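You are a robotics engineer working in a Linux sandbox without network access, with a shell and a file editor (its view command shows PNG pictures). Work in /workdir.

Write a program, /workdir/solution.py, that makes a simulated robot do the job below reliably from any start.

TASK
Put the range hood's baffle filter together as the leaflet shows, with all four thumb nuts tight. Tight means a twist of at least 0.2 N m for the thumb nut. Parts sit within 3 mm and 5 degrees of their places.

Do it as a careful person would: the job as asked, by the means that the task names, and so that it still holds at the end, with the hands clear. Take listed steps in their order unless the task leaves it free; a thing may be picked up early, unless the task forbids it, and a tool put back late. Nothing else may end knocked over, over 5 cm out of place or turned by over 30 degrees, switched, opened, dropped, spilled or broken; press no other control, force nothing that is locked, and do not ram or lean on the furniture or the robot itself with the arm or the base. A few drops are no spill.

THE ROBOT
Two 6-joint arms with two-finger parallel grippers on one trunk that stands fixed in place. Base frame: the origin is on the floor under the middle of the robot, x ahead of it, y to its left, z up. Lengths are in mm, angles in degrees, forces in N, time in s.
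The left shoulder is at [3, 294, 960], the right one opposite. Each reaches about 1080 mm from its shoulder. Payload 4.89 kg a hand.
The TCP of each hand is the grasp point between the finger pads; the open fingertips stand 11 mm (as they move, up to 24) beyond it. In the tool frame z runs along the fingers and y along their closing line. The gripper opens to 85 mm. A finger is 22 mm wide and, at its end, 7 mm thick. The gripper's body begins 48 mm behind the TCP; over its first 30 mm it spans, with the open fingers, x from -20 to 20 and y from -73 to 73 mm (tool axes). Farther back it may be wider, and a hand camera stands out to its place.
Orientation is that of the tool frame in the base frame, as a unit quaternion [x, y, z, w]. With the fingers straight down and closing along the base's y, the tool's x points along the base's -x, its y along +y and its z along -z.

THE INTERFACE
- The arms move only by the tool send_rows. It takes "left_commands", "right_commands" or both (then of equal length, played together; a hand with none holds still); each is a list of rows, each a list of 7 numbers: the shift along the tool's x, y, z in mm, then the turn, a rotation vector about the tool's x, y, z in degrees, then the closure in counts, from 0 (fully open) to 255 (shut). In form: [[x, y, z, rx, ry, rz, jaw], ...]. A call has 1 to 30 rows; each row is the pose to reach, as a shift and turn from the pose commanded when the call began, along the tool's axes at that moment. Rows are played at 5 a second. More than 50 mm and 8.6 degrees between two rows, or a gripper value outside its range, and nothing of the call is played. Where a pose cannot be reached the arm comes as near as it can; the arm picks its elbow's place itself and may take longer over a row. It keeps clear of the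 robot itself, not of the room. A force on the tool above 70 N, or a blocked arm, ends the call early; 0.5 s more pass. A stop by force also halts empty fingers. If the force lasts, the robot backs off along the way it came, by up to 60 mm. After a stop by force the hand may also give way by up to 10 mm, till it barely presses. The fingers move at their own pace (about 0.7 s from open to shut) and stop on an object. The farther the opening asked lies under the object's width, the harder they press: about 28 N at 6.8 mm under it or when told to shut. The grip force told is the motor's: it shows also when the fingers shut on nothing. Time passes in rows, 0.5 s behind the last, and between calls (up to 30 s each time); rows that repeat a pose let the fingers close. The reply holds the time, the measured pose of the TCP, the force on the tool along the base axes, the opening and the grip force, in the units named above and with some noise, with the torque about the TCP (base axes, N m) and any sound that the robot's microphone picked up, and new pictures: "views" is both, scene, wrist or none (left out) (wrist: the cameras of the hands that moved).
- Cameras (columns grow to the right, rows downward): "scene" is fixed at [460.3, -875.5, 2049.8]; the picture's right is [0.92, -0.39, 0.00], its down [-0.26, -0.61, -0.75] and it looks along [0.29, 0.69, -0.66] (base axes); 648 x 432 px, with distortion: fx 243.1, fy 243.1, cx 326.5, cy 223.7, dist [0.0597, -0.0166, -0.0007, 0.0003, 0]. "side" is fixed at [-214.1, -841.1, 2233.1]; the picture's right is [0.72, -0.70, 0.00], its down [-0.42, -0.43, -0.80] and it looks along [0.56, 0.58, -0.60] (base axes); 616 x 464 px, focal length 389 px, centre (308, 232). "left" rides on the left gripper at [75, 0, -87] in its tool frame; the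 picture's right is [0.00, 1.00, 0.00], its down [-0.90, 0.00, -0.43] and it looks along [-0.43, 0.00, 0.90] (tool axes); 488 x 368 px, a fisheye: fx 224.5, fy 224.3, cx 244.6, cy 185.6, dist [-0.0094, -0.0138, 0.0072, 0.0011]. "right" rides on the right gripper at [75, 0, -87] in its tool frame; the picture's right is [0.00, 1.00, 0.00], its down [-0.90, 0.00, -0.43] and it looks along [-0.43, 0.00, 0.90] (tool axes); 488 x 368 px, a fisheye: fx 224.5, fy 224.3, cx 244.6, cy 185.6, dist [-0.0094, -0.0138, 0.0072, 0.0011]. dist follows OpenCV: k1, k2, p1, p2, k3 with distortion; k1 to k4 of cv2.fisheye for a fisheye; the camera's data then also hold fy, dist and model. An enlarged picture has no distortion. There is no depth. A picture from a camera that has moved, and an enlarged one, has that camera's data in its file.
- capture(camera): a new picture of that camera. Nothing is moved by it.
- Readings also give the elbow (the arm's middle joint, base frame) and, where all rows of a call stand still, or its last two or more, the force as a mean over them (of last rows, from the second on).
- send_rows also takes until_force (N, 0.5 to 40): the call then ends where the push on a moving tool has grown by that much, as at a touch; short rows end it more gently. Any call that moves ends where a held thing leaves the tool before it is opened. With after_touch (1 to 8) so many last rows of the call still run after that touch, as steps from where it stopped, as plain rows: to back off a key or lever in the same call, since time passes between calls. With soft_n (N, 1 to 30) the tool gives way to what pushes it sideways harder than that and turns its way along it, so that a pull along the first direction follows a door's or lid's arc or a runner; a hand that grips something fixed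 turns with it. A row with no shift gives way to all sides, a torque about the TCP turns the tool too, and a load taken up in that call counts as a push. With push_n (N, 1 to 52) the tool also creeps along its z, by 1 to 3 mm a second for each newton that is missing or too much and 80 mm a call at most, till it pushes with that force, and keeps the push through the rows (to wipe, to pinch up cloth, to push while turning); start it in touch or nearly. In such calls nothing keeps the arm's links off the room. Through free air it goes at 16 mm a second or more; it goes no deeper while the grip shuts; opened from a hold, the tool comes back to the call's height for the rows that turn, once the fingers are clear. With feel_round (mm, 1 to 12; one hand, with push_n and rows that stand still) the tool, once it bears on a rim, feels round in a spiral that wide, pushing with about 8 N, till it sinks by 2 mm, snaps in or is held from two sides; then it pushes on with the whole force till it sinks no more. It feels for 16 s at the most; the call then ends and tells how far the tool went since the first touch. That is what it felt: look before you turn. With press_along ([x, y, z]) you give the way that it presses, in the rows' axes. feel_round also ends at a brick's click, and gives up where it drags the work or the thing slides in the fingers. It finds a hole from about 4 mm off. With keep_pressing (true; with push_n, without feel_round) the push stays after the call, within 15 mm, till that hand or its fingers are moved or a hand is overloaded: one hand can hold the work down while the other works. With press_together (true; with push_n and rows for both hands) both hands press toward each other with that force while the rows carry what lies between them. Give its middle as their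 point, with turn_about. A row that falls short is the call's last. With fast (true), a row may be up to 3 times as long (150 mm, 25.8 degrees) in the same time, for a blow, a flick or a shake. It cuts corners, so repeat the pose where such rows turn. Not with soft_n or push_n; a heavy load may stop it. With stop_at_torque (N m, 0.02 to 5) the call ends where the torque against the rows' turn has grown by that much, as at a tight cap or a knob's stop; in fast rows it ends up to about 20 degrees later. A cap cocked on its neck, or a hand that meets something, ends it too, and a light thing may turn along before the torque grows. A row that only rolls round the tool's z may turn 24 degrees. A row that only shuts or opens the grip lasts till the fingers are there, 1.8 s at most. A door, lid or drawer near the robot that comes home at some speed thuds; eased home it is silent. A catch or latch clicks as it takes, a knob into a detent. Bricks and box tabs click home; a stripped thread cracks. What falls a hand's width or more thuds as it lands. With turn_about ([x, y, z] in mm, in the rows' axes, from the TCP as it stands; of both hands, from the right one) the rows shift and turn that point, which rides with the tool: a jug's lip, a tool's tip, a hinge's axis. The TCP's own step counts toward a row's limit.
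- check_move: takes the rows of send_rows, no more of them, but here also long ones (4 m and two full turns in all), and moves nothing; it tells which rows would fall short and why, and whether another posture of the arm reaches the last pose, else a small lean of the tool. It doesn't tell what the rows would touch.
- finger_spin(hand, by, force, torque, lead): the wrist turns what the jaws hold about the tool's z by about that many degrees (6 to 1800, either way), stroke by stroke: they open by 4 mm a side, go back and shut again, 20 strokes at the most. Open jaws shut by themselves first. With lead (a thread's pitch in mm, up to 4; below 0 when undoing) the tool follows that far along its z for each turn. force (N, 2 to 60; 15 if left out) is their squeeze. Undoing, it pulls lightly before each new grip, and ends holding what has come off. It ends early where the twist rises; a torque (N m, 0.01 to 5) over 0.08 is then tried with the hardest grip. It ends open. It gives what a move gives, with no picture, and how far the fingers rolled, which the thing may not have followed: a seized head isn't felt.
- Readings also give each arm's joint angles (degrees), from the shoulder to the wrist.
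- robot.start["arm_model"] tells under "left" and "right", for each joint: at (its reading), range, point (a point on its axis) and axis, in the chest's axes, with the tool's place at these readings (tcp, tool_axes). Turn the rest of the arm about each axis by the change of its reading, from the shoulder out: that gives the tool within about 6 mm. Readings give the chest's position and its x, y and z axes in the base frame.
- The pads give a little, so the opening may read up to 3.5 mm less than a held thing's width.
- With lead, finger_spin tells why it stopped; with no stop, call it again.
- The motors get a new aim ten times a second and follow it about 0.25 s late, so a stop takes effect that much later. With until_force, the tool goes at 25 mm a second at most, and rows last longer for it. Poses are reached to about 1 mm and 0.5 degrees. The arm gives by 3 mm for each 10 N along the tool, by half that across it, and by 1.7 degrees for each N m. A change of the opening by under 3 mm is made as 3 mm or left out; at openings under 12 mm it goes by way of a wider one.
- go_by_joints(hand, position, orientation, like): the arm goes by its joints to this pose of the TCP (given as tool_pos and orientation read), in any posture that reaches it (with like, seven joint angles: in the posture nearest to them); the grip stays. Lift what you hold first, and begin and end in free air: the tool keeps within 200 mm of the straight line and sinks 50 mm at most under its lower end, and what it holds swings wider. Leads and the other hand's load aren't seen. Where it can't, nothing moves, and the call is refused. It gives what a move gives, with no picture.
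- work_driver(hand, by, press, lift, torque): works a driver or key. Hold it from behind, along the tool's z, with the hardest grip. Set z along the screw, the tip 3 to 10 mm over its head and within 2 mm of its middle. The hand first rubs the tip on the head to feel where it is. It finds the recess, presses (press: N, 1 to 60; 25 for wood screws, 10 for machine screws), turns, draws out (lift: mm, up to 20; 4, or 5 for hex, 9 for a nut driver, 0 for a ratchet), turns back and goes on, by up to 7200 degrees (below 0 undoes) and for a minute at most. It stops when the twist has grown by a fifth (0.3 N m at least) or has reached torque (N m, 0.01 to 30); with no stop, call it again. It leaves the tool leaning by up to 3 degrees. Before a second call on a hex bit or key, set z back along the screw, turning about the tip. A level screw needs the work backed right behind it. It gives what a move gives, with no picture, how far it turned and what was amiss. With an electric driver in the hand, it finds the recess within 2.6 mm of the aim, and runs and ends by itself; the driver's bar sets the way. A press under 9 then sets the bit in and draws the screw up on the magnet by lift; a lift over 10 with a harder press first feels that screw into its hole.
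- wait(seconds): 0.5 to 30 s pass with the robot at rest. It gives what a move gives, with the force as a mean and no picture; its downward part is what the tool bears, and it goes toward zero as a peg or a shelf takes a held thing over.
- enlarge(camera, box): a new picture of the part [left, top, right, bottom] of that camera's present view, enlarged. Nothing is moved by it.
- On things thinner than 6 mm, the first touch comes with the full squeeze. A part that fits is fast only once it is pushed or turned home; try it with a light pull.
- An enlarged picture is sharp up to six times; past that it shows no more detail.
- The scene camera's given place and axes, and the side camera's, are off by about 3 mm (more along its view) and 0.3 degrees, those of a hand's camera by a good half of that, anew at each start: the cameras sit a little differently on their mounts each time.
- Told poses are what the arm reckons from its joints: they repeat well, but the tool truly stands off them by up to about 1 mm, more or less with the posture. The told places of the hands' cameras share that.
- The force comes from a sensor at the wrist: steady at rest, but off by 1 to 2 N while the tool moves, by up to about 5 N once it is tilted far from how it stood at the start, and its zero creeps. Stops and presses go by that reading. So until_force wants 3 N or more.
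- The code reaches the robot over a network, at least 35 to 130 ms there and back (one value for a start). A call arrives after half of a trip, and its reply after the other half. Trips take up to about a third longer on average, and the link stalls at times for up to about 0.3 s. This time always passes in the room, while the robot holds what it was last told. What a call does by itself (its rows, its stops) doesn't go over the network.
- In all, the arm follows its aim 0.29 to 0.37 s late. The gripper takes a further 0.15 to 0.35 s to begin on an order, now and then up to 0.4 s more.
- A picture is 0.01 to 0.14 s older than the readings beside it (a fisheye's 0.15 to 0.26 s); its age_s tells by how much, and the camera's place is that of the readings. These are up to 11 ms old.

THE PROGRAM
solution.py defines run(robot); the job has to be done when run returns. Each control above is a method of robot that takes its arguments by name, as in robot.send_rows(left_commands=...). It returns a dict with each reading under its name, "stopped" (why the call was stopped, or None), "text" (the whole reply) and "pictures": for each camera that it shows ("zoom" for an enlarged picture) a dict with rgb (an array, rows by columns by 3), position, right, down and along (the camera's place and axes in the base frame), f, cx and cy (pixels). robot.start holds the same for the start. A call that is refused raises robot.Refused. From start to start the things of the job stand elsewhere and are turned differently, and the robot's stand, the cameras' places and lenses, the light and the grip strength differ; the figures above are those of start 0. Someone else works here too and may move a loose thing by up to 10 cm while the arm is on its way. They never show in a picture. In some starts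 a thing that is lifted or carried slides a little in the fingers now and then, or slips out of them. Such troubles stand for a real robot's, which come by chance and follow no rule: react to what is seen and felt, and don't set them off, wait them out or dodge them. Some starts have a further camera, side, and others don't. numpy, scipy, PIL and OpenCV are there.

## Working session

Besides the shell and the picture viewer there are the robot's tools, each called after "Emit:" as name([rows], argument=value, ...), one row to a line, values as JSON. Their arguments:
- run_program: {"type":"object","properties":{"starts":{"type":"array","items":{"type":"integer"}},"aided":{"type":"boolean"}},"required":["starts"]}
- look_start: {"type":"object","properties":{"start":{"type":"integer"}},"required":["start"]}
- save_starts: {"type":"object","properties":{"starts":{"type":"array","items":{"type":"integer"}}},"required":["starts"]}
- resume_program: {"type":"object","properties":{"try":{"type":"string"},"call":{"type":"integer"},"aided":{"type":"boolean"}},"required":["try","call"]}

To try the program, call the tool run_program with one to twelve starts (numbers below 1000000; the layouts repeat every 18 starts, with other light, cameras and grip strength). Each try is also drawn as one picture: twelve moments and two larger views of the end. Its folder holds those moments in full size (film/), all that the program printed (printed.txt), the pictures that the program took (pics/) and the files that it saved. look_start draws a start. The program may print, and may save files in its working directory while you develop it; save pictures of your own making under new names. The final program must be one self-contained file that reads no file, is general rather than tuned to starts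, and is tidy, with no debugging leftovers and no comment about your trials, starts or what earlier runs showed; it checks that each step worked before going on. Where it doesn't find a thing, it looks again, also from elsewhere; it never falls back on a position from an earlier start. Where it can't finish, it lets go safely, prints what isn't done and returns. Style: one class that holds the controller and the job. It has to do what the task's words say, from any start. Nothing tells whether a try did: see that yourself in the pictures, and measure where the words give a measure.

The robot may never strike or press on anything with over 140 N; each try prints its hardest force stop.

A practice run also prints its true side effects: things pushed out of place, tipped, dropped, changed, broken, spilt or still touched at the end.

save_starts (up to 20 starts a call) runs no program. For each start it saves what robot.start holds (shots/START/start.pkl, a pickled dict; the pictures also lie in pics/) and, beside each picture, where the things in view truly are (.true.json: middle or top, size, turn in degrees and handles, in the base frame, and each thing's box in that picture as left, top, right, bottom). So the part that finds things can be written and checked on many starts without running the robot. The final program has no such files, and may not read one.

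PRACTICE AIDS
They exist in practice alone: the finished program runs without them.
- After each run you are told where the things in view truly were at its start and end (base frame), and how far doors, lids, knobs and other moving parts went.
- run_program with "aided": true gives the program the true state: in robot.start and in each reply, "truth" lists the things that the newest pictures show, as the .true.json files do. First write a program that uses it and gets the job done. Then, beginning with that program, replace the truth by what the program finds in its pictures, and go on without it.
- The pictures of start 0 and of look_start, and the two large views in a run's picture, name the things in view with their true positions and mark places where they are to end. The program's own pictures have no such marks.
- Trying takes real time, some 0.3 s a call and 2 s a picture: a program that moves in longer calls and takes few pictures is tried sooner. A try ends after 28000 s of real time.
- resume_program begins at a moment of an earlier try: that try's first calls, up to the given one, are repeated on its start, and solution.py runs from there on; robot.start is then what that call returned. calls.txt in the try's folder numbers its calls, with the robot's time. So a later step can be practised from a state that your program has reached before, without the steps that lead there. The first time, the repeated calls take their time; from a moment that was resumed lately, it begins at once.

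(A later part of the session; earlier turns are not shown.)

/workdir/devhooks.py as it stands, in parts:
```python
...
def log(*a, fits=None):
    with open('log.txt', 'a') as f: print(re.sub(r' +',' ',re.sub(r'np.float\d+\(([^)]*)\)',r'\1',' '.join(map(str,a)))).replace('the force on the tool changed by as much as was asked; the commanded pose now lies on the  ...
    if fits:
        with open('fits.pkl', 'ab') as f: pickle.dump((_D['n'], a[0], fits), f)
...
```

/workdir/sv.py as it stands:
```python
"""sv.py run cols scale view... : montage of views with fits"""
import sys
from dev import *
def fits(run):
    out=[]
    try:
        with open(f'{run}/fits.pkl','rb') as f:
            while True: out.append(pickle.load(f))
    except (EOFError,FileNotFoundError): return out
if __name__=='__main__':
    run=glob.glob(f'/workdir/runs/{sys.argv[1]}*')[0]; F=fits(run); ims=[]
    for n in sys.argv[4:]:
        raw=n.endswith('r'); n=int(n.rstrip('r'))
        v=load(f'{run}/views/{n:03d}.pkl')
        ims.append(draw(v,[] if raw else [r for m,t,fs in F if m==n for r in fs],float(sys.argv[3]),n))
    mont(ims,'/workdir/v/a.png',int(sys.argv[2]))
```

```bash
cd /workdir && grep -n "CHECKPOINT\|TROUBLE" runs/019_start12/log.txt | cut -c1-120; awk '/CHECKPOINT 10 /,/CHECKPOINT 11 /' runs/019_start12/log.txt | cut -c1-220 | grep -v "  seen" | head -120
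```

```text
83:CHECKPOINT 0 clock 71.1 [('cover', 703, -432, 0.97), ('cover', 642, -311, 0.97), ('cover', 891, -470, 1.0), ('cover',
121:CHECKPOINT 1 clock 110.6 [('cover', 703, -432, 0.97), ('cover', 642, -311, 0.97), ('cover', 891, -470, 1.0), ('cover
157:CHECKPOINT 2 clock 148.7 [('cover', 703, -432, 0.97), ('cover', 642, -311, 0.97), ('cover', 891, -470, 1.0), ('cover
192:CHECKPOINT 3 clock 188.2 [('cover', 703, -432, 0.97), ('cover', 642, -311, 0.97), ('cover', 891, -470, 1.0), ('cover
227:CHECKPOINT 4 clock 224.6 [('cover', 703, -432, 0.97), ('cover', 642, -311, 0.97), ('cover', 891, -470, 1.0), ('cover
282:CHECKPOINT 5 clock 296.3 [('cover', 703, -432, 0.97), ('cover', 642, -311, 0.97), ('cover', 891, -470, 1.0), ('cover
318:CHECKPOINT 6 clock 333.0 [('cover', 703, -432, 0.97), ('cover', 642, -311, 0.97), ('nut', 1035, -488, 0.89), ('nut',
356:CHECKPOINT 7 clock 370.1 [('nut', 1035, -488, 0.89), ('nut', 883, -713, 0.48), ('bar', 698, -188, 0.85), ('bar', 609
393:CHECKPOINT 8 clock 406.4 [('nut', 883, -713, 0.48), ('bar', 698, -188, 0.85), ('bar', 609, -60, 0.96), ('cover', 639
431:CHECKPOINT 9 clock 445.3 [('nut', 883, -713, 0.48), ('bar', 698, -188, 0.85), ('bar', 609, -60, 0.96), ('nut', 726, 
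465:CHECKPOINT 10 clock 484.4 [('nut', 883, -713, 0.48), ('bar', 609, -60, 0.96), ('nut', 726, -359, 0.98), ('nut', 715,
532:TROUBLE
643:TROUBLE
686:CHECKPOINT 11 clock 679.0 [('nut', 727, -360, 0.92), ('nut', 715, -493, 0.88), ('nut', 937, -532, 0.95), ('nut', 103
772:CHECKPOINT 12 clock 864.8 [('nut', 937, -532, 0.95), ('nut', 1035, -488, 0.91), ('nut', 881, -715, 0.58), ('nut', 72
830:CHECKPOINT 13 clock 1004.3 [('nut', 937, -532, 0.95), ('nut', 1035, -488, 0.91), ('nut', 881, -715, 0.58), ('nut', 7
892:CHECKPOINT 14 clock 1147.6 [('nut', 1034, -487, 0.97), ('nut', 883, -713, 0.68)]
971:CHECKPOINT 15 clock 1320.3 [('nut', 883, -711, 0.64)]
CHECKPOINT 10 clock 484.4 [('nut', 883, -713, 0.48), ('bar', 609, -60, 0.96), ('nut', 726, -359, 0.98), ('nut', 715, -492, 0.97), ('nut', 937, -532, 0.97), ('nut', 1035, -488, 0.95)]
 move right [ 607.5 -106.1 865. 88.2 0. ] miss [-0.46 -0.59 -0.5 -0.32 0.17 -0.02] F [0.3, -0.7, 0.0] T [0.08, 0.05, 0.0] w 85.3 0.1 None 487.1 
 view 53
 seen bar 0.98 0.72 [609.35 -60.46 740.22 -0. -0.01 87.99]
pick right bar (0, 46, 0, 0) True 13.6 [609.35 -60.46 740. 0. 0. 87.99]
 move right [ 607.7 -106.4 820.7 88. 0. ] miss [-0.64 -0.34 -0.56 -0.09 -0.24 0.26] F [0.5, -0.5, 0.0] T [0.04, 0.08, 0.02] w 24.4 0.0 None 491.1 
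 move right [ 607.7 -106.4 787.7 88. 0. ] miss [-0.54 -0.24 -0.36 -0.09 -0.24 0.26] F [0.5, -0.5, 0.5] T [0.03, 0.07, 0.01] w 24.4 0.3 None 492.8 
 view 54
 under 0.69 [ 0.06 0.22 -0.39 0. -0. 0.01]
 move right [ 607.7 -106.4 765.7 88. 0. ] miss [-0.24 -0.35 0.14 -0.09 -0.24 0.26] F [0.2, 0.0, 0.0] T [-0.01, 0.02, 0.02] w 24.4 0.0 None 494.6 
 move right [ 607.8 -106.4 765.7 87.9 0.1] miss [-0.16 -0.15 -0.1 -0.09 -0.17 -0.3 ] F [-0.7, 0.3, 1.7] T [-0.23, 0.04, -0.06] w 15.9 25.9 None 496.5 
 move right [ 607.9 -106.3 827.7 88. 0.1] miss [ 0.3 0.18 0.14 -0.08 0.04 -0.21] F [-0.1, -0.7, -1.1] T [0.04, 0.0, 0.0] w 15.9 26.5 None 498.3 
 move right [ 890.3 -233.8 827.7 89.3 0. ] miss [-0.06 0.9 -0.66 0.08 0.24 -0.05] F [-0.4, -0.3, -1.0] T [-0.03, -0.07, 0.01] w 15.9 25.8 None 502.0 
 view 55
 held free 0.67 [ 0.44 -0.51 6.51 0.02 -0.13 -0.23]
 held 0.67 0.62 [ 0.44 -0.51 6.51 0.02 -0.13 -0.23]
 frame free 0.7 [ 0.44 0.02 0.27 -0.04 0.01 -0.21]
 frame 0.7 [ 0.07 0.03 0.34 -0.01 0. -0.01]
 move right [ 890. -234.1 811.3 89.5 -0.1] miss [ 0.16 -0.18 -0.57 0.08 0.12 0.33] F [0.5, -0.4, -0.9] T [-0.02, 0.08, 0.01] w 15.9 26.6 None 503.7 
 view 56
 held free 0.59 [-0.6 -0.21 1.47 0.02 -4.84 -0.11]
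 held 0.59 0.57 [-0.6 -0.21 1.47 0.02 -4.84 -0.11]
 frame free 0.71 [ 0.38 -0.13 0.2 -0.03 0. -0.16]
 frame 0.7 [ 0.11 -0.11 0.29 -0. -0. -0.01]
 move right [ 890. -232. 813.7 89.6 -5. ] miss [ 0.31 0.12 -1.11 0.25 -0.19 0.2 ] F [1.6, -0.7, -1.0] T [0.18, 0.05, -0.17] w 15.9 26.9 None 504.9 
 move right [ 890. -232. 787.2 89.6 -5. ] miss [ 0.38 -0.08 -5.32 0.26 -0.51 0.04] F [0.8, -1.7, 1.0] T [0.34, 0.01, -0.08] w 15.9 26.3 stopped in row 18 (right hand): TOUCH 509.1 
insert bar (0, 0) gap 0 short 3.84 [ 0.25 -0.08 -3.83 0.24 -0.51 0.04]
 move right [ 890.1 -231.9 821.7 89.6 -4.5] miss [ 0.4 0.1 -0.01 -0.38 0.49 -0.17] F [0.3, -0.5, -1.3] T [0.0, 0.05, -0.01] w 15.9 26.8 None 510.5 
 move right [ 890. -232. 813.7 89.6 -5. ] miss [0.31 0.02 0.09 0.02 0.22 0.03] F [0.2, -1.0, -1.0] T [0.07, 0.04, 0.0] w 15.9 26.5 None 512.0 
 view 57
 held free 0.61 [ 2.02 -0.22 6.29 0.01 -0.06 0.01]
 held 0.61 0.47 [ 2.02 -0.22 6.29 0.01 -0.06 0.01]
 frame free 0.7 [ 0.09 0.21 0.16 -0.02 0.01 -0.17]
 frame 0.69 [-0.17 0.22 0.31 -0. 0. -0.01]
 move right [ 889.6 -232.9 807.4 89.6 -5. ] miss [ 0.35 -0.21 -0.25 0.1 0.08 0.09] F [0.9, -0.6, -0.8] T [0.07, 0.06, -0.06] w 15.9 26.9 None 513.3 
 move right [ 889.6 -232.9 780.9 89.6 -5. ] miss [ 1.08 -0.61 -11.93 0.1 -0.25 0.01] F [0.9, -1.0, 0.7] T [0.23, 0.05, -0.08] w 15.9 26.5 stopped in row 14 (right hand): TOUCH 516.7 
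insert bar (0.9, 0) gap 0 short 10.48 [ 0.94 -0.61 -10.44 0.07 -0.25 0.01]
 move right [ 890.2 -232.9 815.4 89.6 -4.8] miss [-0.51 0.5 0.17 -0.06 0.49 0. ] F [0.6, -0.9, -1.3] T [0.07, 0.1, -0.01] w 15.9 26.3 None 518.1 
 move right [ 889.6 -233.8 807.4 89.6 -5. ] miss [-0.52 -0.02 -0.63 0.01 -0.16 0.17] F [1.1, -0.6, 1.0] T [0.32, -0.01, -0.03] w 15.9 26.5 None 519.6 
 view 58
 held free 0.55 [ 0.79 0.15 4.81 -0.01 -0.09 0.19]
 held 0.55 0.49 [ 0.79 0.15 4.81 -0.01 -0.09 0.19]
 frame free 0.69 [ 0.08 -0.25 0.36 -0.06 0.01 -0.16]
 frame 0.68 [-0.18 -0.21 0.47 -0.01 0. -0.01]
 move right [ 889.4 -235.7 802.7 89.4 -5.1] miss [-2.17 0.39 -2.12 0.12 -0.17 -0.35] F [2.8, 4.8, 4.2] T [0.5, -0.05, 0.04] w 15.9 26.6 None 520.9 
 move right [ 889.4 -235.7 776.2 89.4 -5.1] miss [ -0.32 0.89 -22.74 -0.02 -0.17 -0.84] F [1.2, 3.2, 2.2] T [0.14, 0.03, 0.15] w 15.9 25.9 stopped in row 8 (right hand): TOUCH 523.1 
insert bar (-0.9, 0) gap 0 short 21.12 [ -0.45 0.89 -21.25 -0.03 -0.17 -0.84]
 move right [ 888.5 -233.3 810.7 90.2 -4.9] miss [ 0.82 0.4 2.06 -0.44 0.16 0.54] F [1.2, 3.6, -2.8] T [0.21, 0.02, 0.05] w 15.9 26.2 None 524.2 
 move right [ 889.4 -234.8 802.7 89.4 -5.1] miss [-0.43 0.29 -0.26 -0.16 0.72 0.61] F [0.3, 6.8, 1.7] T [0.07, 0.04, 0.0] w 15.9 26.8 None 525.8 
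 view 59
 held free 0.55 [ 0.87 -0.18 1.95 0.01 -0.99 0.18]
 held 0.55 0.55 [ 0.78 -0.24 0. 0. 0. 0.17]
 frame free 0.68 [ 0.07 -0.51 0.25 -0.03 0.02 -0.48]
 frame 0.64 [-0.91 -0.43 0.32 -0.01 -0. -0.01]
 move right [ 887.1 -235.9 802.7 89.2 -5.1] miss [ 0.26 -0.74 -0. -0.07 0.64 0.68] F [3.8, 5.8, 0.3] T [0.05, 0.0, -0.11] w 15.9 26.4 None 527.0 
 move right [ 887.1 -235.9 776.2 89.2 -5.1] miss [ 2.1 -0.64 -19.42 0.09 0.15 0.6 ] F [2.9, 2.2, 1.2] T [0.01, 0.0, -0.03] w 15.9 26.9 stopped in row 7 (right hand): TOUCH 529.2 
insert bar (0, 1) gap 0 short 18.03 [ 1.96 -0.65 -17.92 0.08 0.15 0.6 ]
 move right [ 887.7 -236.3 810.7 88.6 -5.3] miss [ 1.05 0.47 0.67 -0.01 0.33 0.01] F [-0.2, 1.7, -1.7] T [0.24, 0.01, -0.03] w 15.9 27.0 None 530.3 
 move right [ 888.1 -235.9 802.7 89.2 -5.1] miss [ 1.64 0.54 -0.78 -0.05 -0.01 0.11] F [1.3, 2.3, 1.2] T [0.3, 0.03, 0.0] w 15.9 26.5 None 531.9 
 view 60
 held free 0.56 [-0.14 -0.22 3.56 0.01 -3.21 -0.42]
 held 0.56 0.52 [-0.14 -0.22 3.56 0.01 -3.21 -0.42]
 frame 0.68 [-0.68 -2.07 0.27 -0.04 0.02 -1.17]
 move right [ 887.5 -238.8 801.8 88.5 -8.3] miss [-1.74 -0.25 -1.81 0.2 -0.62 -0.21] F [1.9, 7.1, 2.4] T [0.55, 0.03, 0.03] w 15.9 26.8 None 533.1 
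 move right [ 887.5 -238.8 775.3 88.5 -8.3] miss [ 1.4 0.75 -23.07 -0.14 -0.46 0. ] F [0.9, 0.6, 1.0] T [0.11, 0.11, 0.0] w 15.9 26.4 stopped in row 7 (right hand): TOUCH 535.2 
insert bar (0, -1) gap 0 short 21.53 [ 1.18 0.75 -21.59 -0.15 -0.46 0. ]
 move right [ 886.8 -236.8 809.8 88.4 -7.9] miss [-0.14 0.1 1.06 -0.14 0. -0.02] F [0.5, -0.7, -1.6] T [0.02, 0.08, -0.01] w 15.9 26.5 None 536.4 
TROUBLE
spot 9.463284697146568 [866.21 -1.87 740. 0. 0. -0. ]
 move right [819.1 -0.9 811.8 0.4 -8.3] miss [-0.39 -2.4 -0.39 0.15 -0.06 -0.88] F [1.2, -5.3, -0.2] T [-0.09, 0.06, 0.37] w 16.5 27.0 None 540.9 
 move right [819.1 -0.9 771.8 0.4 -8.3] miss [-0.26 -3.01 -9.57 -0.19 -0.18 -0.9 ] F [-1.5, -7.3, 16.5] T [-0.09, 0.17, 0.5] w 16.5 27.3 None 542.5 
 move right [819.1 -0.9 747.8 0.4 -8.3] miss [ 3.3 -3.21 -33.21 0.36 -0.18 -0.63] F [0.3, -4.5, -0.5] T [-0.02, 0.0, 0.33] w 16.5 26.5 stopped in row 3 (right hand): TOUCH 543.7 
 move right [820.7 -4.1 781.1 1.1 -8.1] miss [0.84 2.62 0.12 0.2 0. 0.95] F [0.2, -0.5, -0.1] T [0.03, 0.03, -0.03] w 26.4 0.1 None 545.0 
 move right [820.4 -3.3 865. 0.8 -8.1] miss [ 0.55 1.63 0.48 -0.34 -0.13 0.76] F [0.2, -0.3, 0.1] T [0.01, 0.02, -0.03] w 26.4 0.0 None 546.4 
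 move right [ 801.1 -189.5 880. -1.9 0. ] miss [1.21 1.14 0.1 0. 0.23 0.04] F [0.5, 0.1, -0.8] T [-0.02, 0.09, -0.01] w 85.3 0.0 None 549.0 
 view 61
 seen nut 0.96 0.71 [ 727.16 -360.08 739.26 -0. -0. 0. ]
 seen nut 0.83 0.58 [ 715.24 -492.94 739.61 -0. -0. 0.05]
 frame 0.08 [-0.19 13.42 0.14 -0. -0.03 -0.83]
 move right [ 780. -180. 1000. -0. 5.] miss [ 1.38 1. -0.32 -0.1 0.07 0.35] F [-0.1, -0.2, -0.3] T [0.02, -0.01, 0.01] w 85.3 0.0 None 552.8 
 view 62
 frame outline 0.67 0.34 [696.34 127.82 739.26 0.13 -0.05 -12.93]
 seen nut 0.88 0.68 [ 726.9 -359.87 739.48 0. -0. 0.01]
 seen nut 0.85 0.68 [ 715.2 -492.56 739.62 -0. -0. 0. ]
 seen bar 0.73 0.54 [846.97 3.88 743.39 0.01 -0.01 -1.55]
 seen nut 0.56 0.55 [ 937.73 -533.57 738.28 0. 0. 0.08]
 seen nut 0.42 0.54 [1034.76 -489.44 738.52 0. 0. 0.07]
 frame 0.09 [ 3.53 7.6 0.04 -0.01 -0.02 -2.63]
 move right [ 780. -480. 1000. -0. 5.] miss [ 1.41 0.5 0.08 -0.1 0.19 0.35] F [0.2, -0.3, 0.1] T [0.04, 0.05, 0.02] w 85.3 0.1 None 558.1 
 view 63
 seen nut 0.92 0.64 [ 726.76 -360.03 739.74 0. -0. 0.03]
 seen nut 0.88 0.73 [ 714.88 -493.33 738.94 -0. -0. 0.06]
 seen nut 0.82 0.62 [ 937.42 -532.76 738.26 0. 0. 0.09]
 seen nut 0.75 0.57 [1034.98 -488.54 738.51 0. 0. 0.08]
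 seen nut 0.46 0.23 [ 781.66 -725. 739.48 -0. 0. 0.02]
 seen nut 0.43 0.23 [ 885.41 -721.42 740. -0. 0. -0. ]
 frame 0.09 [-9.96 11.15 -0.07 -0.03 0.01 4.13]
 move right [ 900. -480. 960. -0. 15.] miss [ 0.5 0.6 -0.45 -0.1 0.07 0.13] F [0.2, -1.0, -0.4] T [0.12, 0.03, 0.06] w 85.3 0.0 None 563.3 
 view 64
 frame outline 0.52 0.19 [1066.13 -315.61 740.48 -0.01 -0.01 -0.8 ]
 seen nut 0.95 0.63 [ 936.53 -532.2 739.06 -0. -0. 0.05]
 seen nut 0.91 0.61 [1034.54 -488.07 738.39 -0. 0. 0.07]
 seen nut 0.58 0.36 [ 881.25 -714.96 738.7 0.01 0. 0.05]
 seen nut 0.54 0.24 [ 785.98 -724.74 738.42 -0.01 -0. 0.08]
 frame 0.08 [13.75 12.86 -0.06 -0.03 0.01 -1.36]
 move right [ 520. -480. 1030. -0. 0.] miss [ 1. 0.5 0.6 0.11 -0.34 -0. ] F [0.9, 0.0, -0.3] T [-0.04, 0.15, -0.01] w 85.3 0.1 None 569.8 
 move left [ 760. 110. 1000. -0. 5.] miss [-0.82 0.5 -0.23 0.12 -0.16 0.11] F [0.6, -0.6, 0.2] T [0.07, 0.07, 0.03] w 84.7 0.0 None 573.3 
 view 65
 frame outline 0.63 0.41 [692.69 126.3 742.91 -0.01 0. -12.8 ]
 seen bar 0.85 0.55 [850.75 -8.96 745.55 0.01 -0.02 4.66]
 frame 0.51 [ 0.14 -0.09 1.8 0.02 0. 0. ]
 move left [ 450. 350. 1050. -0. 0.] miss [-0.1 -0.3 -0.1 -0. -0.23 -0.11] F [0.1, -0.2, 0.4] T [0.02, 0.0, 0.0] w 84.7 0.1 None 579.3 
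 move right [804.9 -12.7 865. 4.7 0. ] miss [ 0.69 0.25 1. -0.23 0.11 0.19] F [0.1, -0.4, -0.1] T [0.04, 0.03, 0.01] w 85.3 0.1 None 584.7 
 view 66
 seen bar 0.76 0.59 [858.71 -2.63 740.09 -0. 0.07 1.91]
pick right bar (0, 46, 0, 0) True 9.3 [858.71 -2.63 740. 0. 0. 1.91]
 move right [812.7 -4.2 820.7 1.9 0. ] miss [ 0.13 0.17 0.34 0.11 0.23 -0.03] F [0.3, -0.4, 0.0] T [0.02, 0.06, 0.01] w 24.4 0.1 None 587.8 
 move right [812.7 -4.2 787.7 1.9 0. ] miss [ 0.24 -0.02 0.44 0.11 0.23 -0.03] F [0.5, -0.2, 0.3] T [0.01, 0.09, 0.01] w 24.4 0.1 None 589.5 
 view 67
 under 0.42 [-2.96 -1.63 0.63 -0. -0.01 0.68]
```

```bash
cd /workdir && python3 sv.py 019_start12 3 1.3 54 55 56 57 58 60
```

```text
(no output)
```

View /workdir/v/a.png

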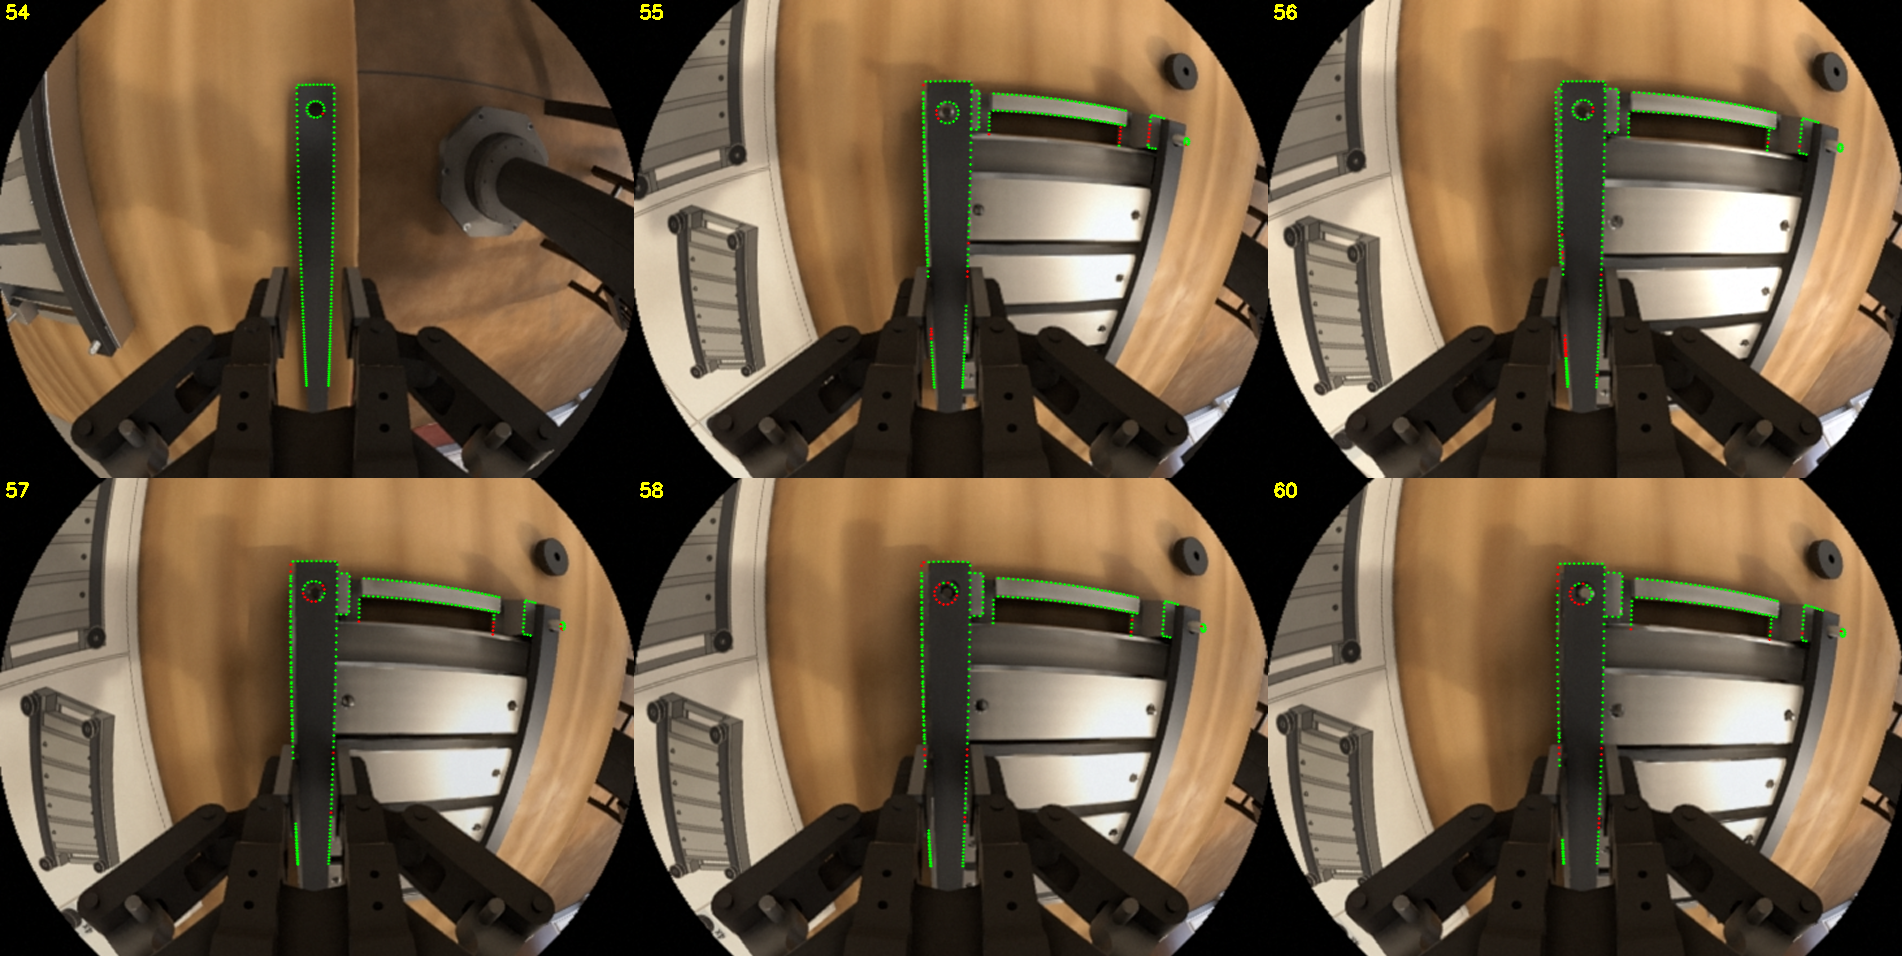

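```bash
cd /workdir && cat > an1.py <<'E'
import sys,glob,re
for run in sorted(glob.glob(f'/workdir/runs/{sys.argv[1]}*'),key=lambda r:int(r.split('start')[-1])):
    L=open(run+'/log.txt').read().split('\n'); step=0;view=0;held=frame=pick=''
    for i,l in enumerate(L):
        w=l.split()
        if not w: continue
        if w[0]=='view': view=int(w[1])
        if w[0]=='CHECKPOINT': step=int(w[1])
        if w[0]=='pick': pick=re.search(r'\(.*\)',l).group(0)
        if w[0]=='held' and w[1]!='free': held=l[6:]
        if w[0]=='held' and w[1]=='free': free=l[11:]
        if w[0]=='frame' and w[1]=='free': frame=l[12:]
        if w[0]=='insert' and w[1]==sys.argv[2]:
            sh=float(re.search(r'short (\S+)',l).group(1))
            if sh>float(sys.argv[3]):
                m=re.search(r'F (\[.*?\]) T (\[.*?\])',L[i-1])
                print(run.split('start')[-1],step,'v',view,pick,l[14:],'F',m.group(1),'T',m.group(2),'| free',free)
E
python3 an1.py 019 trough 5.5
```

```text
1 4 v 34 (0, 22, 0, 0) (0, 0) gap 2.56 short 21.36 [ -0.02 -0.28 -21.36 0.01 0.35 -0.15] F [1.1, 0.4, 0.7] T [-0.05, 0.15, 0.01] | free 0.66 [-0.11 0.07 1.11 -0.01 0.12 0.14]
1 4 v 35 (0, 22, 0, 0) (0.9, 0) gap 2.58 short 10.78 [ 0.23 0.22 -10.78 0.12 0. 0.23] F [0.3, -0.2, -0.8] T [0.02, 0.04, -0.01] | free 0.64 [-0.38 -0.09 0.51 0. 0.11 -0.15]
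2 1 v 18 (0, 0, 0, 0) (0, 0) gap 3.05 short 22.36 [ -0.18 0.35 -22.36 0.03 -0.23 0.27] F [0.6, 1.4, 1.5] T [-0.23, 0.03, 0.02] | free 0.54 [-0.34 -0.1 2.33 0.01 2.27 -0.35]
2 1 v 19 (0, 0, 0, 0) (0.9, 0) gap 3.03 short 18.24 [ 0.11 -0.24 -18.24 0.38 -0.25 -0.24] F [-0.8, 1.6, -0.5] T [-0.22, -0.11, 0.0] | free 0.62 [ 1.44 0.26 -0.38 -0.02 -0.3 -0.06]
2 2 v 24 (0, 22, 12, 0) (0, 0) gap 6.01 short 10.14 [-2.34 -0.14 -9.87 -0.27 -0.61 0.08] F [-0.8, 1.1, 3.1] T [-0.23, -0.2, -0.06] | free 0.46 [-2.61 -0.2 2.91 0.05 1.57 -0.49]
2 2 v 25 (0, 22, 12, 0) (0.9, 0) gap 6.18 short 17.26 [ -2.16 0.31 -17.12 0.04 -0.23 -0.38] F [-1.0, 0.8, 0.2] T [-0.09, -0.12, -0.02] | free 0.55 [ 1.11 0.34 3.3 0.03 -6.27 0.29]
2 2 v 26 (0, 22, 12, 0) (-0.9, 0) gap 6.32 short 9.64 [-1.36 -0.35 -9.56 -0.04 0.39 0.03] F [0.7, 0.7, -0.1] T [-0.17, -0.03, 0.03] | free 0.56 [ 1.59 -0.03 0.95 0.09 -1.57 -0.07]
2 2 v 27 (0, 22, 12, 0) (0, 1) gap 6.32 short 7.04 [-0.96 -0.95 -6.98 0.37 -0.09 -0.23] F [-0.9, -2.5, 2.0] T [-0.19, 0.04, 0.17] | free 0.57 [-0.39 0.11 -0.13 0.07 0.33 0.14]
2 3 v 31 (0, 22, 12, 0) (0, 0) gap 7.54 short 11.94 [ -3.14 -0.07 -11.52 0.07 -0.55 -0.08] F [0.3, 2.0, 0.0] T [-0.29, -0.06, -0.1] | free 0.48 [-1.62 -0.08 4.37 0.06 1.87 0.2 ]
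2 3 v 32 (0, 22, 12, 0) (0.9, 0) gap 2.45 short 7.1 [-1.01 0.29 -7.03 0.16 -0.49 0.06] F [-0.9, 1.5, 1.0] T [-0.26, -0.01, -0.01] | free 0.56 [ 1.85 0.04 -1.13 -0.06 -7.89 -0.07]
3 2 v 22 (0, 0, 0, 0) (0, 0) gap 5.34 short 6.09 [-0.85 0.29 -6.08 0.28 0.08 -0.25] F [0.1, -2.2, 0.5] T [-0.16, 0.16, 0.22] | free 0.57 [ 0.03 -0.16 5.77 0.01 4.47 0.07]
5 3 v 33 (0, 22, 6, 0) (0, 0) gap 4.98 short 5.97 [-0.06 -0.07 -5.98 -0.12 -0.31 -0.12] F [-0.9, -0.3, 4.6] T [0.0, -0.17, 0.07] | free 0.36 [ 1.66 -0.14 -0.66 0. 0.24 0.22]
5 4 v 55 (0, 0, 0, 0) (0, 0) gap 6.77 short 13.55 [ -0.29 0.63 -13.54 0.06 -0.07 -0.03] F [0.2, 0.7, 1.5] T [-0.05, 0.01, -0.01] | free 0.55 [-0.13 0.06 0.07 -0.07 -0.16 0.12]
5 4 v 56 (0, 0, 0, 0) (0.9, 0) gap 6.77 short 13.95 [ -0.56 0.22 -13.94 0.08 -0.31 0.26] F [0.9, 0.1, 1.5] T [0.0, 0.07, 0.01] | free 0.54 [-0.06 -0.08 -0.41 -0.04 -0.36 -0.02]
5 4 v 57 (0, 0, 0, 0) (-0.9, 0) gap 8.05 short 15.11 [ 0.83 -0.04 -15.09 0.27 0.47 -0. ] F [0.4, -0.4, 1.3] T [0.06, 0.07, -0.01] | free 0.55 [ 1.2 0.02 1.06 -0. -5.75 -0.19]
5 4 v 58 (0, 0, 0, 0) (0, 1) gap 2.1 short 8.75 [ 0.13 -0.23 -8.75 0.2 0.05 0.15] F [0.9, -0.4, 1.0] T [0.07, 0.19, 0.01] | free 0.5 [ 0.01 0.03 -5.68 0.1 5.19 0.4 ]
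5 4 v 59 (0, 0, 0, 0) (0, -1) gap 4.08 short 9.44 [-1.11 0.42 -9.37 0.09 0.05 -0.17] F [0.3, -0.5, 1.0] T [0.06, 0.13, 0.05] | free 0.5 [-0.52 0.16 1.14 -0.09 5.85 0.08]
5 4 v 64 (0, 0, 0, 0) (0, 0) gap 2.58 short 10.28 [ -0.12 0. -10.28 -0.12 -0.04 -0.19] F [1.1, 0.5, 1.1] T [-0.09, 0.14, 0.02] | free 0.56 [-0.88 0.16 0.55 -0. -0.37 0. ]
5 4 v 65 (0, 0, 0, 0) (0.9, 0) gap 2.64 short 11.03 [ -0.2 0.21 -11.03 0.34 -0.29 0.09] F [1.2, -0.2, 2.3] T [0.07, 0.17, -0.01] | free 0.58 [-0.28 -0.07 0.19 -0.02 -0.44 -0.14]
5 4 v 66 (0, 0, 0, 0) (-0.9, 0) gap 4.68 short 12.21 [ 2.13 -0.32 -12.02 0.23 -0.2 0.05] F [0.3, 0.7, 1.0] T [-0.07, 0.02, 0.01] | free 0.64 [ 1.12 0. 0.65 0.02 -8.74 0.06]
5 4 v 67 (0, 0, 0, 0) (0, 1) gap 4.74 short 15.26 [ 1.71 -0.07 -15.18 0.01 0.24 -0.16] F [0.9, -0.2, -0.5] T [-0.02, 0.12, 0.02] | free 0.62 [ 0.54 -0.14 -0.42 0.05 0.32 0.1 ]
5 4 v 68 (0, 0, 0, 0) (0, -1) gap 5.92 short 17.03 [ 7.33 -0.41 -15.63 -0.48 -0.92 0.02] F [0.5, 1.5, -1.0] T [0.07, 0.13, 0.1] | free 0.64 [ 2.27 0.12 0.01 0.06 -7.04 0.1 ]
5 4 v 73 (0, 0, 0, 0) (0, 0) gap 3.2 short 10.82 [ 0.17 0.32 -10.82 0.07 -0.21 -0.12] F [1.4, 0.8, 1.1] T [-0.04, 0.11, -0.01] | free 0.58 [-0.27 -0.2 -0.04 0.09 0.31 0.01]
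5 4 v 74 (0, 0, 0, 0) (0.9, 0) gap 5.18 short 12.56 [ 1.77 0.24 -12.44 0.06 -0.35 0.06] F [0.9, 0.1, 1.0] T [-0.03, 0.1, 0.0] | free 0.66 [ 2.66 0.09 0.97 0.02 -8.63 -0.06]
5 4 v 75 (0, 0, 0, 0) (-0.9, 0) gap 6.74 short 13.52 [ 6.29 -0.79 -12.22 -0.53 -0.97 -0.11] F [-0.3, 0.6, 0.5] T [0.09, 0.15, -0.04] | free 0.66 [ 0.41 -0.09 0.56 0.05 -7.54 -0.15]
5 4 v 76 (0, 0, 0, 0) (0, 1) gap 6.45 short 9.27 [ 1.68 0.1 -9.12 -0.04 -0.09 0.08] F [1.1, -0.3, -1.5] T [-0.02, 0.17, -0.04] | free 0.6 [0.03 0.24 0.39 0.01 5.04 0.12]
5 4 v 77 (0, 0, 0, 0) (0, -1) gap 6.46 short 10.68 [ 2.26 0.9 -10.44 0.02 0.02 -0.25] F [1.2, 0.5, -1.0] T [0.0, 0.21, -0.02] | free 0.62 [ 0.6 -0.14 0.32 0.02 0.1 0.21]
6 1 v 24 (0, 0, 0, 0) (0, 0) gap 2.58 short 9.98 [ 0.55 -0.03 -9.98 0. 0.32 0.21] F [1.3, -0.4, 1.0] T [0.07, 0.12, -0.01] | free 0.66 [ 0. -0.02 1.11 -0.09 -0.81 0.05]
6 1 v 25 (0, 0, 0, 0) (0.9, 0) gap 4.96 short 10.64 [ -1.95 0.2 -10.47 -0.07 -0.5 -0.44] F [0.1, -0.1, 1.6] T [0.02, 0.01, 0.0] | free 0.67 [-1.26 -0.11 1.43 0.01 8.01 0.08]
6 1 v 26 (0, 0, 0, 0) (-0.9, 0) gap 3.73 short 9.89 [-0.34 -0.05 -9.89 0.14 0.36 0.27] F [1.3, 0.1, 0.7] T [0.01, 0.12, 0.0] | free 0.56 [ 4.55 0.06 0.14 -0.02 -6.82 -0.13]
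6 1 v 27 (0, 0, 0, 0) (0, 1) gap 6.19 short 11.28 [ -1.42 -0.21 -11.2 0.03 0.19 -0.03] F [0.7, -0.4, 1.4] T [0.08, -0.06, 0.02] | free 0.65 [-3.93 0.25 1.4 -0.05 8.09 -0.04]
6 1 v 28 (0, 0, 0, 0) (0, -1) gap 7.24 short 8.1 [-2.93 0.37 -7.57 0.27 -0.16 -0.11] F [-0.3, 0.8, 1.7] T [-0.01, -0.04, 0.1] | free 0.64 [-1.66 -0.31 0.03 0.06 8.19 -0.07]
7 0 v 14 (0, 0, 0, 0) (0, 0) gap 0 short 11.24 [ -0.19 -0.05 -11.24 -0.27 -0.34 0.13] F [0.0, -0.2, 0.8] T [0.02, -0.03, 0.0] | free 0.66 [ 2.64 0.13 -0.46 -0.13 1.11 0.03]
7 2 v 23 (0, 0, 0, 0) (0, 0) gap 4.08 short 11.08 [ 0.28 -0.17 -11.08 -0.09 -0.56 0.25] F [-0.3, 0.6, 0.0] T [-0.09, -0.09, 0.01] | free 0.59 [-4.11 -0.22 1.17 0.02 -1.8 0.01]
7 2 v 24 (0, 0, 0, 0) (0.9, 0) gap 6.1 short 6.93 [ 1.47 0.03 -6.77 -0.21 0.26 0.08] F [-0.4, 0.2, 1.4] T [-0.09, -0.04, 0.01] | free 0.7 [ 4.67 0.16 0.89 0.05 -8.48 0.13]
8 1 v 18 (0, 0, 0, 0) (0, 0) gap 5.92 short 6.62 [-0.62 -0.13 -6.61 0.02 -0.21 -0.2 ] F [0.8, -1.0, 1.3] T [-0.05, 0.07, 0.11] | free 0.59 [1.12 0.03 3.2 0.06 1.64 0.46]
8 4 v 34 (0, 0, 0, 0) (0, 0) gap 4.42 short 11.06 [ 0.03 0.56 -11.06 0.08 -0.26 -0.14] F [-0.3, -0.4, 1.7] T [0.0, -0.06, 0.0] | free 0.67 [ 1.74 0.24 -0.28 -0.06 1.03 0.01]
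8 4 v 35 (0, 0, 0, 0) (0.9, 0) gap 5.47 short 10.59 [ 1.39 -0.34 -10.51 0.03 -0.21 -0. ] F [0.3, -0.7, 0.4] T [0.13, 0.0, -0.05] | free 0.73 [ 4.12 -0.22 -0.15 0.03 -8.68 -0.12]
8 4 v 36 (0, 0, 0, 0) (-0.9, 0) gap 7.11 short 9.64 [ 4.59 -0.54 -8.63 -0.12 0.3 0.07] F [-0.3, -0.9, -0.5] T [0.24, 0.1, 0.01] | free 0.74 [ 1.08 0.2 0.46 0.02 -8.26 0.15]
8 4 v 37 (0, 0, 0, 0) (0, 1) gap 7.35 short 15.75 [ 2.49 0.28 -15.57 0.05 -0.26 -0.37] F [-0.1, -1.7, -1.7] T [0.1, -0.03, 0.0] | free 0.69 [-0.59 -0.31 1.24 0.04 6.38 -0.01]
8 4 v 38 (0, 0, 0, 0) (0, -1) gap 7.13 short 7.59 [ 2.02 0.44 -7.32 -0.02 0.01 -0. ] F [-0.2, -0.7, -1.2] T [0.22, 0.02, -0.05] | free 0.72 [ 0.59 0.05 -1.01 -0.01 -5.4 0.09]
9 3 v 26 (0, 0, 0, 0) (0, 0) gap 2.57 short 10.88 [ 0.65 -0.18 -10.88 0.15 -0.49 0.04] F [0.5, 0.3, 0.3] T [-0.02, 0.02, 0.01] | free 0.66 [ 0.24 -0.42 -0.48 -0.05 0.06 0.08]
9 3 v 27 (0, 0, 0, 0) (0.9, 0) gap 4.31 short 17.18 [ 2.58 -0.22 -16.98 0.09 0.19 0.27] F [0.7, 0.2, -0.7] T [-0.04, 0.13, 0.0] | free 0.67 [ 3.29 -0.12 0.76 -0.01 -8.39 0.22]
10 2 v 22 (0, 22, 0, 0) (0, 0) gap 2.5 short 21.6 [ 0.36 -0.16 -21.6 0. 0.34 0.12] F [0.4, -0.1, 0.7] T [0.02, 0.02, -0.01] | free 0.46 [-2.71 0.2 2.29 -0.01 6.15 0.17]
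13 2 v 22 (0, 22, 6, 0) (0, 0) gap 2.34 short 17.19 [ -1.95 -0.29 -17.08 0.04 0.16 0.24] F [-0.1, -0.4, -0.7] T [0.07, 0.0, 0.0] | free 0.46 [-0.26 0.02 0.49 0.05 0.26 0.02]
13 2 v 23 (0, 22, 6, 0) (0.9, 0) gap 6.49 short 10.01 [-1.92 -0.2 -9.82 -0.04 -0.71 -0.12] F [0.0, -0.3, 0.0] T [0.06, -0.02, 0.0] | free 0.48 [-2.58 -0.04 1.34 0.05 5.68 0.38]
13 2 v 24 (0, 22, 6, 0) (-0.9, 0) gap 7.46 short 8.42 [-1.21 -0.25 -8.34 -0.24 0.07 -0.24] F [0.2, -1.2, 2.9] T [0.02, 0.08, 0.13] | free 0.47 [ 0.46 -0.01 3.89 0.01 -5.78 0.35]
13 3 v 28 (0, 22, 12, 0) (0, 0) gap 2.24 short 8.55 [-1.92 0.42 -8.33 0.06 -0.56 -0.05] F [-0.1, -0.7, 1.7] T [0.14, -0.17, 0.03] | free 0.43 [ 0.21 -0.37 2.23 0.01 1.03 0.45]
14 2 v 22 (0, 22, 0, 0) (0, 0) gap 2.51 short 13.61 [ -0.53 0.32 -13.61 -0.09 -0.12 -0.08] F [0.1, -0.1, 1.0] T [0.02, -0.05, 0.01] | free 0.54 [ 0.4 -0.02 0.19 -0.07 0.01 0.05]
14 2 v 23 (0, 22, 0, 0) (0.9, 0) gap 7.44 short 10.09 [-1.95 -0.6 -9.9 0. -0.59 0.08] F [0.6, 1.7, -1.0] T [-0.23, 0.0, -0.04] | free 0.56 [-3.29 -0.29 0.03 0.14 9.77 0.37]
14 2 v 24 (0, 22, 0, 0) (-0.9, 0) gap 7.42 short 8.09 [-0.91 -0.1 -8.04 0.14 0.11 0.04] F [0.1, -0.5, 2.2] T [-0.01, 0.07, 0.01] | free 0.56 [ 0.79 0.16 2.59 0.02 -4.98 0.08]
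```

```bash
cd /workdir && cat > an2.py <<'E'
import sys,glob,re
for run in sorted(glob.glob(f'/workdir/runs/{sys.argv[1]}*'),key=lambda r:int(r.split('start')[-1])):
    L=open(run+'/log.txt').read().split('\n'); step=0;view=0;held=frame=pick='';first=False
    for i,l in enumerate(L):
        w=l.split()
        if not w: continue
        if w[0]=='view': view=int(w[1])
        if w[0]=='CHECKPOINT': step=int(w[1])
        if w[0]=='pick': pick=w[2]+re.search(r'\(.*\)',l).group(0);first=True
        if w[0]=='held' and w[1]=='free': free=l[11:]
        if w[0]=='held' and w[1]!='free' and first:
            first=False
            v=[float(x) for x in re.search(r'\[(.*)\]',free).group(1).split()]
            if max(abs(v[0]),abs(v[2]),abs(v[4]) if 'nut' not in pick else 0)>1.6: print(run.split('start')[-1],step,'v',view,pick,free,'unslid q',w[3])
E
python3 an2.py 019; grep -h "held .* \[" runs/019_start*/log.txt | wc -l; grep -c "^pick" runs/019_start*/log.txt
```

```text
1 0 v 13 trough(0, 0, 0, 0) 0.59 [-0.18 0.16 3.75 0.01 2.19 0.5 ] unslid q [
1 1 v 17 trough(0, 0, 0, 0) 0.57 [ 0.54 0.21 -2.26 0.01 1.42 0.34] unslid q [
1 4 v 33 trough(0, 22, 0, 0) 0.6 [ 1.87 0.31 0.77 -0.04 0. -0.06] unslid q [
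1 5 v 39 cover(0, 0, 0, 0) 0.64 [-0.81 0.31 -6.42 -0.07 -0.54 -0.06] unslid q [-0.81
1 9 v 55 bar(0, 46, 0, 0) 0.68 [ 0.26 0.09 -1.73 -0.01 0.15 0.09] unslid q [
1 10 v 59 bar(0, 46, 0, 0) 0.67 [-0.26 0.34 -3.95 -0.02 0.6 0.24] unslid q [-0.26
2 0 v 13 trough(0, 0, 0, 0) 0.55 [0.44 0.04 2.92 0.01 2.22 0.4 ] unslid q [-0.32
2 2 v 23 trough(0, 22, 12, 0) 0.45 [ 1.53 0.36 3.2 -0.06 1.08 0.38] unslid q [
2 3 v 30 trough(0, 22, 12, 0) 0.48 [0.7 0.31 2.51 0.07 1.16 0.41] unslid q [
2 4 v 41 trough(0, 0, 0, 0) 0.61 [-0.69 0.36 -3.93 -0.03 -0.4 0.05] unslid q [-0.69
2 6 v 51 cover(0, 0, 0, 0) 0.62 [ 0.32 0.43 1.66 -0.03 0.14 -0.09] unslid q [
2 7 v 55 cover(0, 0, 0, 0) 0.44 [ 1.9 -0.12 3.49 0. 4.73 0.24] unslid q [
2 8 v 59 cover(0, 0, 0, 0) 0.49 [-0.74 0.17 2.86 -0.01 3.27 0.6 ] unslid q [
2 9 v 63 bar(180, 46, 0, 0) 0.73 [ 0.2 0.02 -3.15 -0. 0.87 0.18] unslid q [
3 2 v 21 trough(0, 0, 0, 0) 0.52 [ 0.6 0.28 -3.08 -0.02 -3.24 0.69] unslid q [
3 5 v 42 cover(0, 0, 0, 0) 0.51 [-1.56 0.21 3.6 -0.03 2.34 0.37] unslid q [-0.7
3 6 v 46 cover(0, 0, 0, 0) 0.53 [-1.78 0.55 2.42 -0.07 1.84 -0.19] unslid q [-1.2
3 7 v 50 cover(0, 0, 0, 0) 0.39 [ 3.98 0.18 3.21 -0.02 5.74 0.64] unslid q [-0.94
3 8 v 54 cover(0, 0, 0, 0) 0.51 [-1.75 0.16 5.13 -0.01 3.96 0.09] unslid q [-0.21
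3 9 v 58 bar(180, 46, 0, 0) 0.7 [-0.18 0.02 -2.62 -0. 0.69 0.22] unslid q [-0.01
3 10 v 68 bar(0, 46, 0, 0) 0.65 [-0.74 -0.02 -4.39 0. 1. 0.16] unslid q [-0.74
3 14 v 86 nut(0, 0, 0, 0) 0.59 [-0.54 -0.72 3.48 0.04 2.01 -0. ] unslid q [-0.54
5 3 v 32 trough(0, 22, 6, 0) 0.39 [-7.94 0.04 5. 0.07 -8.6 0.61] unslid q [-7.94
5 4 v 54 trough(0, 0, 0, 0) 0.53 [-0.62 -0.22 4.02 -0.04 1.89 -0.71] unslid q [-0.62
6 7 v 53 cover(0, 0, 0, 0) 0.5 [-1.93 0.34 4.22 -0.01 5.77 0.31] unslid q [
6 8 v 57 cover(0, 0, 0, 0) 0.57 [-0.07 0.24 1.89 -0.01 1.05 -0.39] unslid q [
6 9 v 61 bar(0, 46, 0, 0) 0.74 [ 0.27 0.03 -1.68 -0. 0.88 0.08] unslid q [
7 0 v 13 trough(0, 0, 0, 0) 0.59 [-3.24 -0.14 0.8 0.11 -1.35 -0.07] unslid q [-3.24
7 1 v 18 trough(0, 0, 0, 0) 0.57 [-2.67 -0.08 0.09 0.03 -0.47 0.01] unslid q [-2.61
7 9 v 57 bar(0, 46, 0, 0) 0.69 [-0.86 0.25 -2.08 -0.01 1.2 0.08] unslid q [-0.72
8 1 v 17 trough(0, 0, 0, 0) 0.47 [ 3.97 -0.45 -0.92 0.02 1.06 -0.1 ] unslid q [-1.43
8 3 v 27 trough(0, 0, 0, 0) 0.6 [-2.02 -0.04 0.31 0.14 -0.84 -0.14] unslid q [-2.02
8 4 v 33 trough(0, 0, 0, 0) 0.6 [-2.94 -0.47 1.63 0.06 -1.39 -0.01] unslid q [-2.94
8 6 v 45 cover(0, 0, 0, 0) 0.52 [-2.37 0.15 2.89 -0.05 2.33 -0.45] unslid q [-1.69
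8 7 v 49 cover(0, 0, 0, 0) 0.54 [-0.56 0.23 2.74 -0.08 2.1 -0.3 ] unslid q [
8 8 v 53 cover(0, 22, 0, 0) 0.56 [-3.07 -0.17 2.78 0.02 3.09 -0.15] unslid q [-0.69
8 10 v 61 bar(0, 46, 0, 0) 0.67 [-0.56 -0.83 -2.74 0.05 0.48 -0.07] unslid q [-0.32
8 14 v 81 nut(0, 0, 0, 0) 0.59 [-1.79 -0.24 1.09 0.04 1.23 -0. ] unslid q [-0.83
9 9 v 53 bar(0, 46, 0, 0) 0.65 [ 0.3 -0.34 0.17 0.02 4.29 -0.35] unslid q [
9 10 v 57 bar(0, 46, 0, 0) 0.63 [-0.28 -0.38 -2.68 0.02 1.05 -0.24] unslid q [-0.11
10 0 v 13 trough(0, 0, 0, 0) 0.53 [ 2.03 0.04 2.48 -0.03 3.17 0.55] unslid q [-0.6
10 7 v 44 cover(0, 0, 0, 0) 0.55 [-0.83 0.67 -2.12 0.01 0.9 -0.33] unslid q [-0.83
10 10 v 56 bar(0, 46, 0, 0) 0.59 [ 0.24 -0.42 2.57 0.02 1.7 -0.11] unslid q [-0.19
12 0 v 13 trough(0, 0, 0, 0) 0.5 [ 3.1 0.07 -1.03 -0.02 0.82 0.14] unslid q [-0.38
12 2 v 21 trough(0, 0, 0, 0) 0.57 [-4.65 0.18 -4.07 -0.01 -1.96 0.02] unslid q [-4.65
12 5 v 35 cover(0, 0, 0, 0) 0.61 [-0.41 -0.36 -5.18 0.04 -0.99 -0.07] unslid q [-0.41
12 6 v 39 cover(0, 0, 0, 0) 0.6 [ 0.02 0.39 1.86 -0.02 1.01 -0.31] unslid q [
12 7 v 43 cover(0, 0, 0, 0) 0.43 [ 4.79 0.21 1.46 -0.02 2.95 -0.31] unslid q [-0.5
12 8 v 47 cover(0, 0, 0, 0) 0.6 [-0.09 -0.33 -5.15 0.03 -0.56 -0.12] unslid q [-0.09
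12 9 v 51 bar(0, 46, 0, 0) 0.72 [-1.1 0.12 -3.8 -0.01 1.92 -0.09] unslid q [-1.1
12 10 v 55 bar(0, 46, 0, 0) 0.67 [ 0.44 -0.51 6.51 0.02 -0.13 -0.23] unslid q [
12 10 v 68 bar(0, 46, 0, 0) 0.69 [-2.51 0.19 11.8 -0.01 8.08 0.19] unslid q [-2.51
12 10 v 77 bar(0, 46, 0, 0) 0.71 [-0.2 -0.03 -3.23 0. 0.48 -0.21] unslid q [-0.2
12 11 v 85 nut(0, 0, 0, 0) 0.65 [-0.47 -0.23 3.5 0.02 3.33 -0. ] unslid q [-0.47
13 2 v 21 trough(0, 22, 6, 0) 0.47 [ 0.36 0.16 2.66 -0.11 1.48 -0.39] unslid q [
14 0 v 13 trough(0, 0, 0, 0) 0.53 [ 0.29 0.34 1.77 -0.05 1.09 0.23] unslid q [
14 2 v 21 trough(0, 22, 0, 0) 0.52 [ 1.77 0.36 0.32 -0.04 -0.52 -0.04] unslid q [
14 3 v 27 trough(0, 22, 12, 0) 0.48 [ 1.67 0.35 -1.02 -0.02 0.26 -0.1 ] unslid q [-0.23
14 5 v 37 cover(0, 0, 0, 0) 0.59 [ 0.54 0.47 -2.09 -0.01 -0.52 0.04] unslid q [
14 7 v 45 cover(0, 0, 0, 0) 0.58 [-1.12 0.68 2.61 -0.06 1.27 -0.21] unslid q [-1.12
14 9 v 53 bar(0, 46, 0, 0) 0.69 [ 0.2 -0.01 -5.01 0. 0.63 0.01] unslid q [
14 10 v 57 bar(0, 46, 0, 0) 0.62 [-0.7 0.05 -3.44 0. -0.51 0.08] unslid q [-0.7
868
runs/019_start1/log.txt:18
runs/019_start10/log.txt:19
runs/019_start12/log.txt:20
runs/019_start13/log.txt:18
runs/019_start14/log.txt:16
runs/019_start2/log.txt:19
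runs/019_start3/log.txt:20
runs/019_start5/log.txt:17
runs/019_start6/log.txt:25
runs/019_start7/log.txt:17
runs/019_start8/log.txt:17
runs/019_start9/log.txt:18
```

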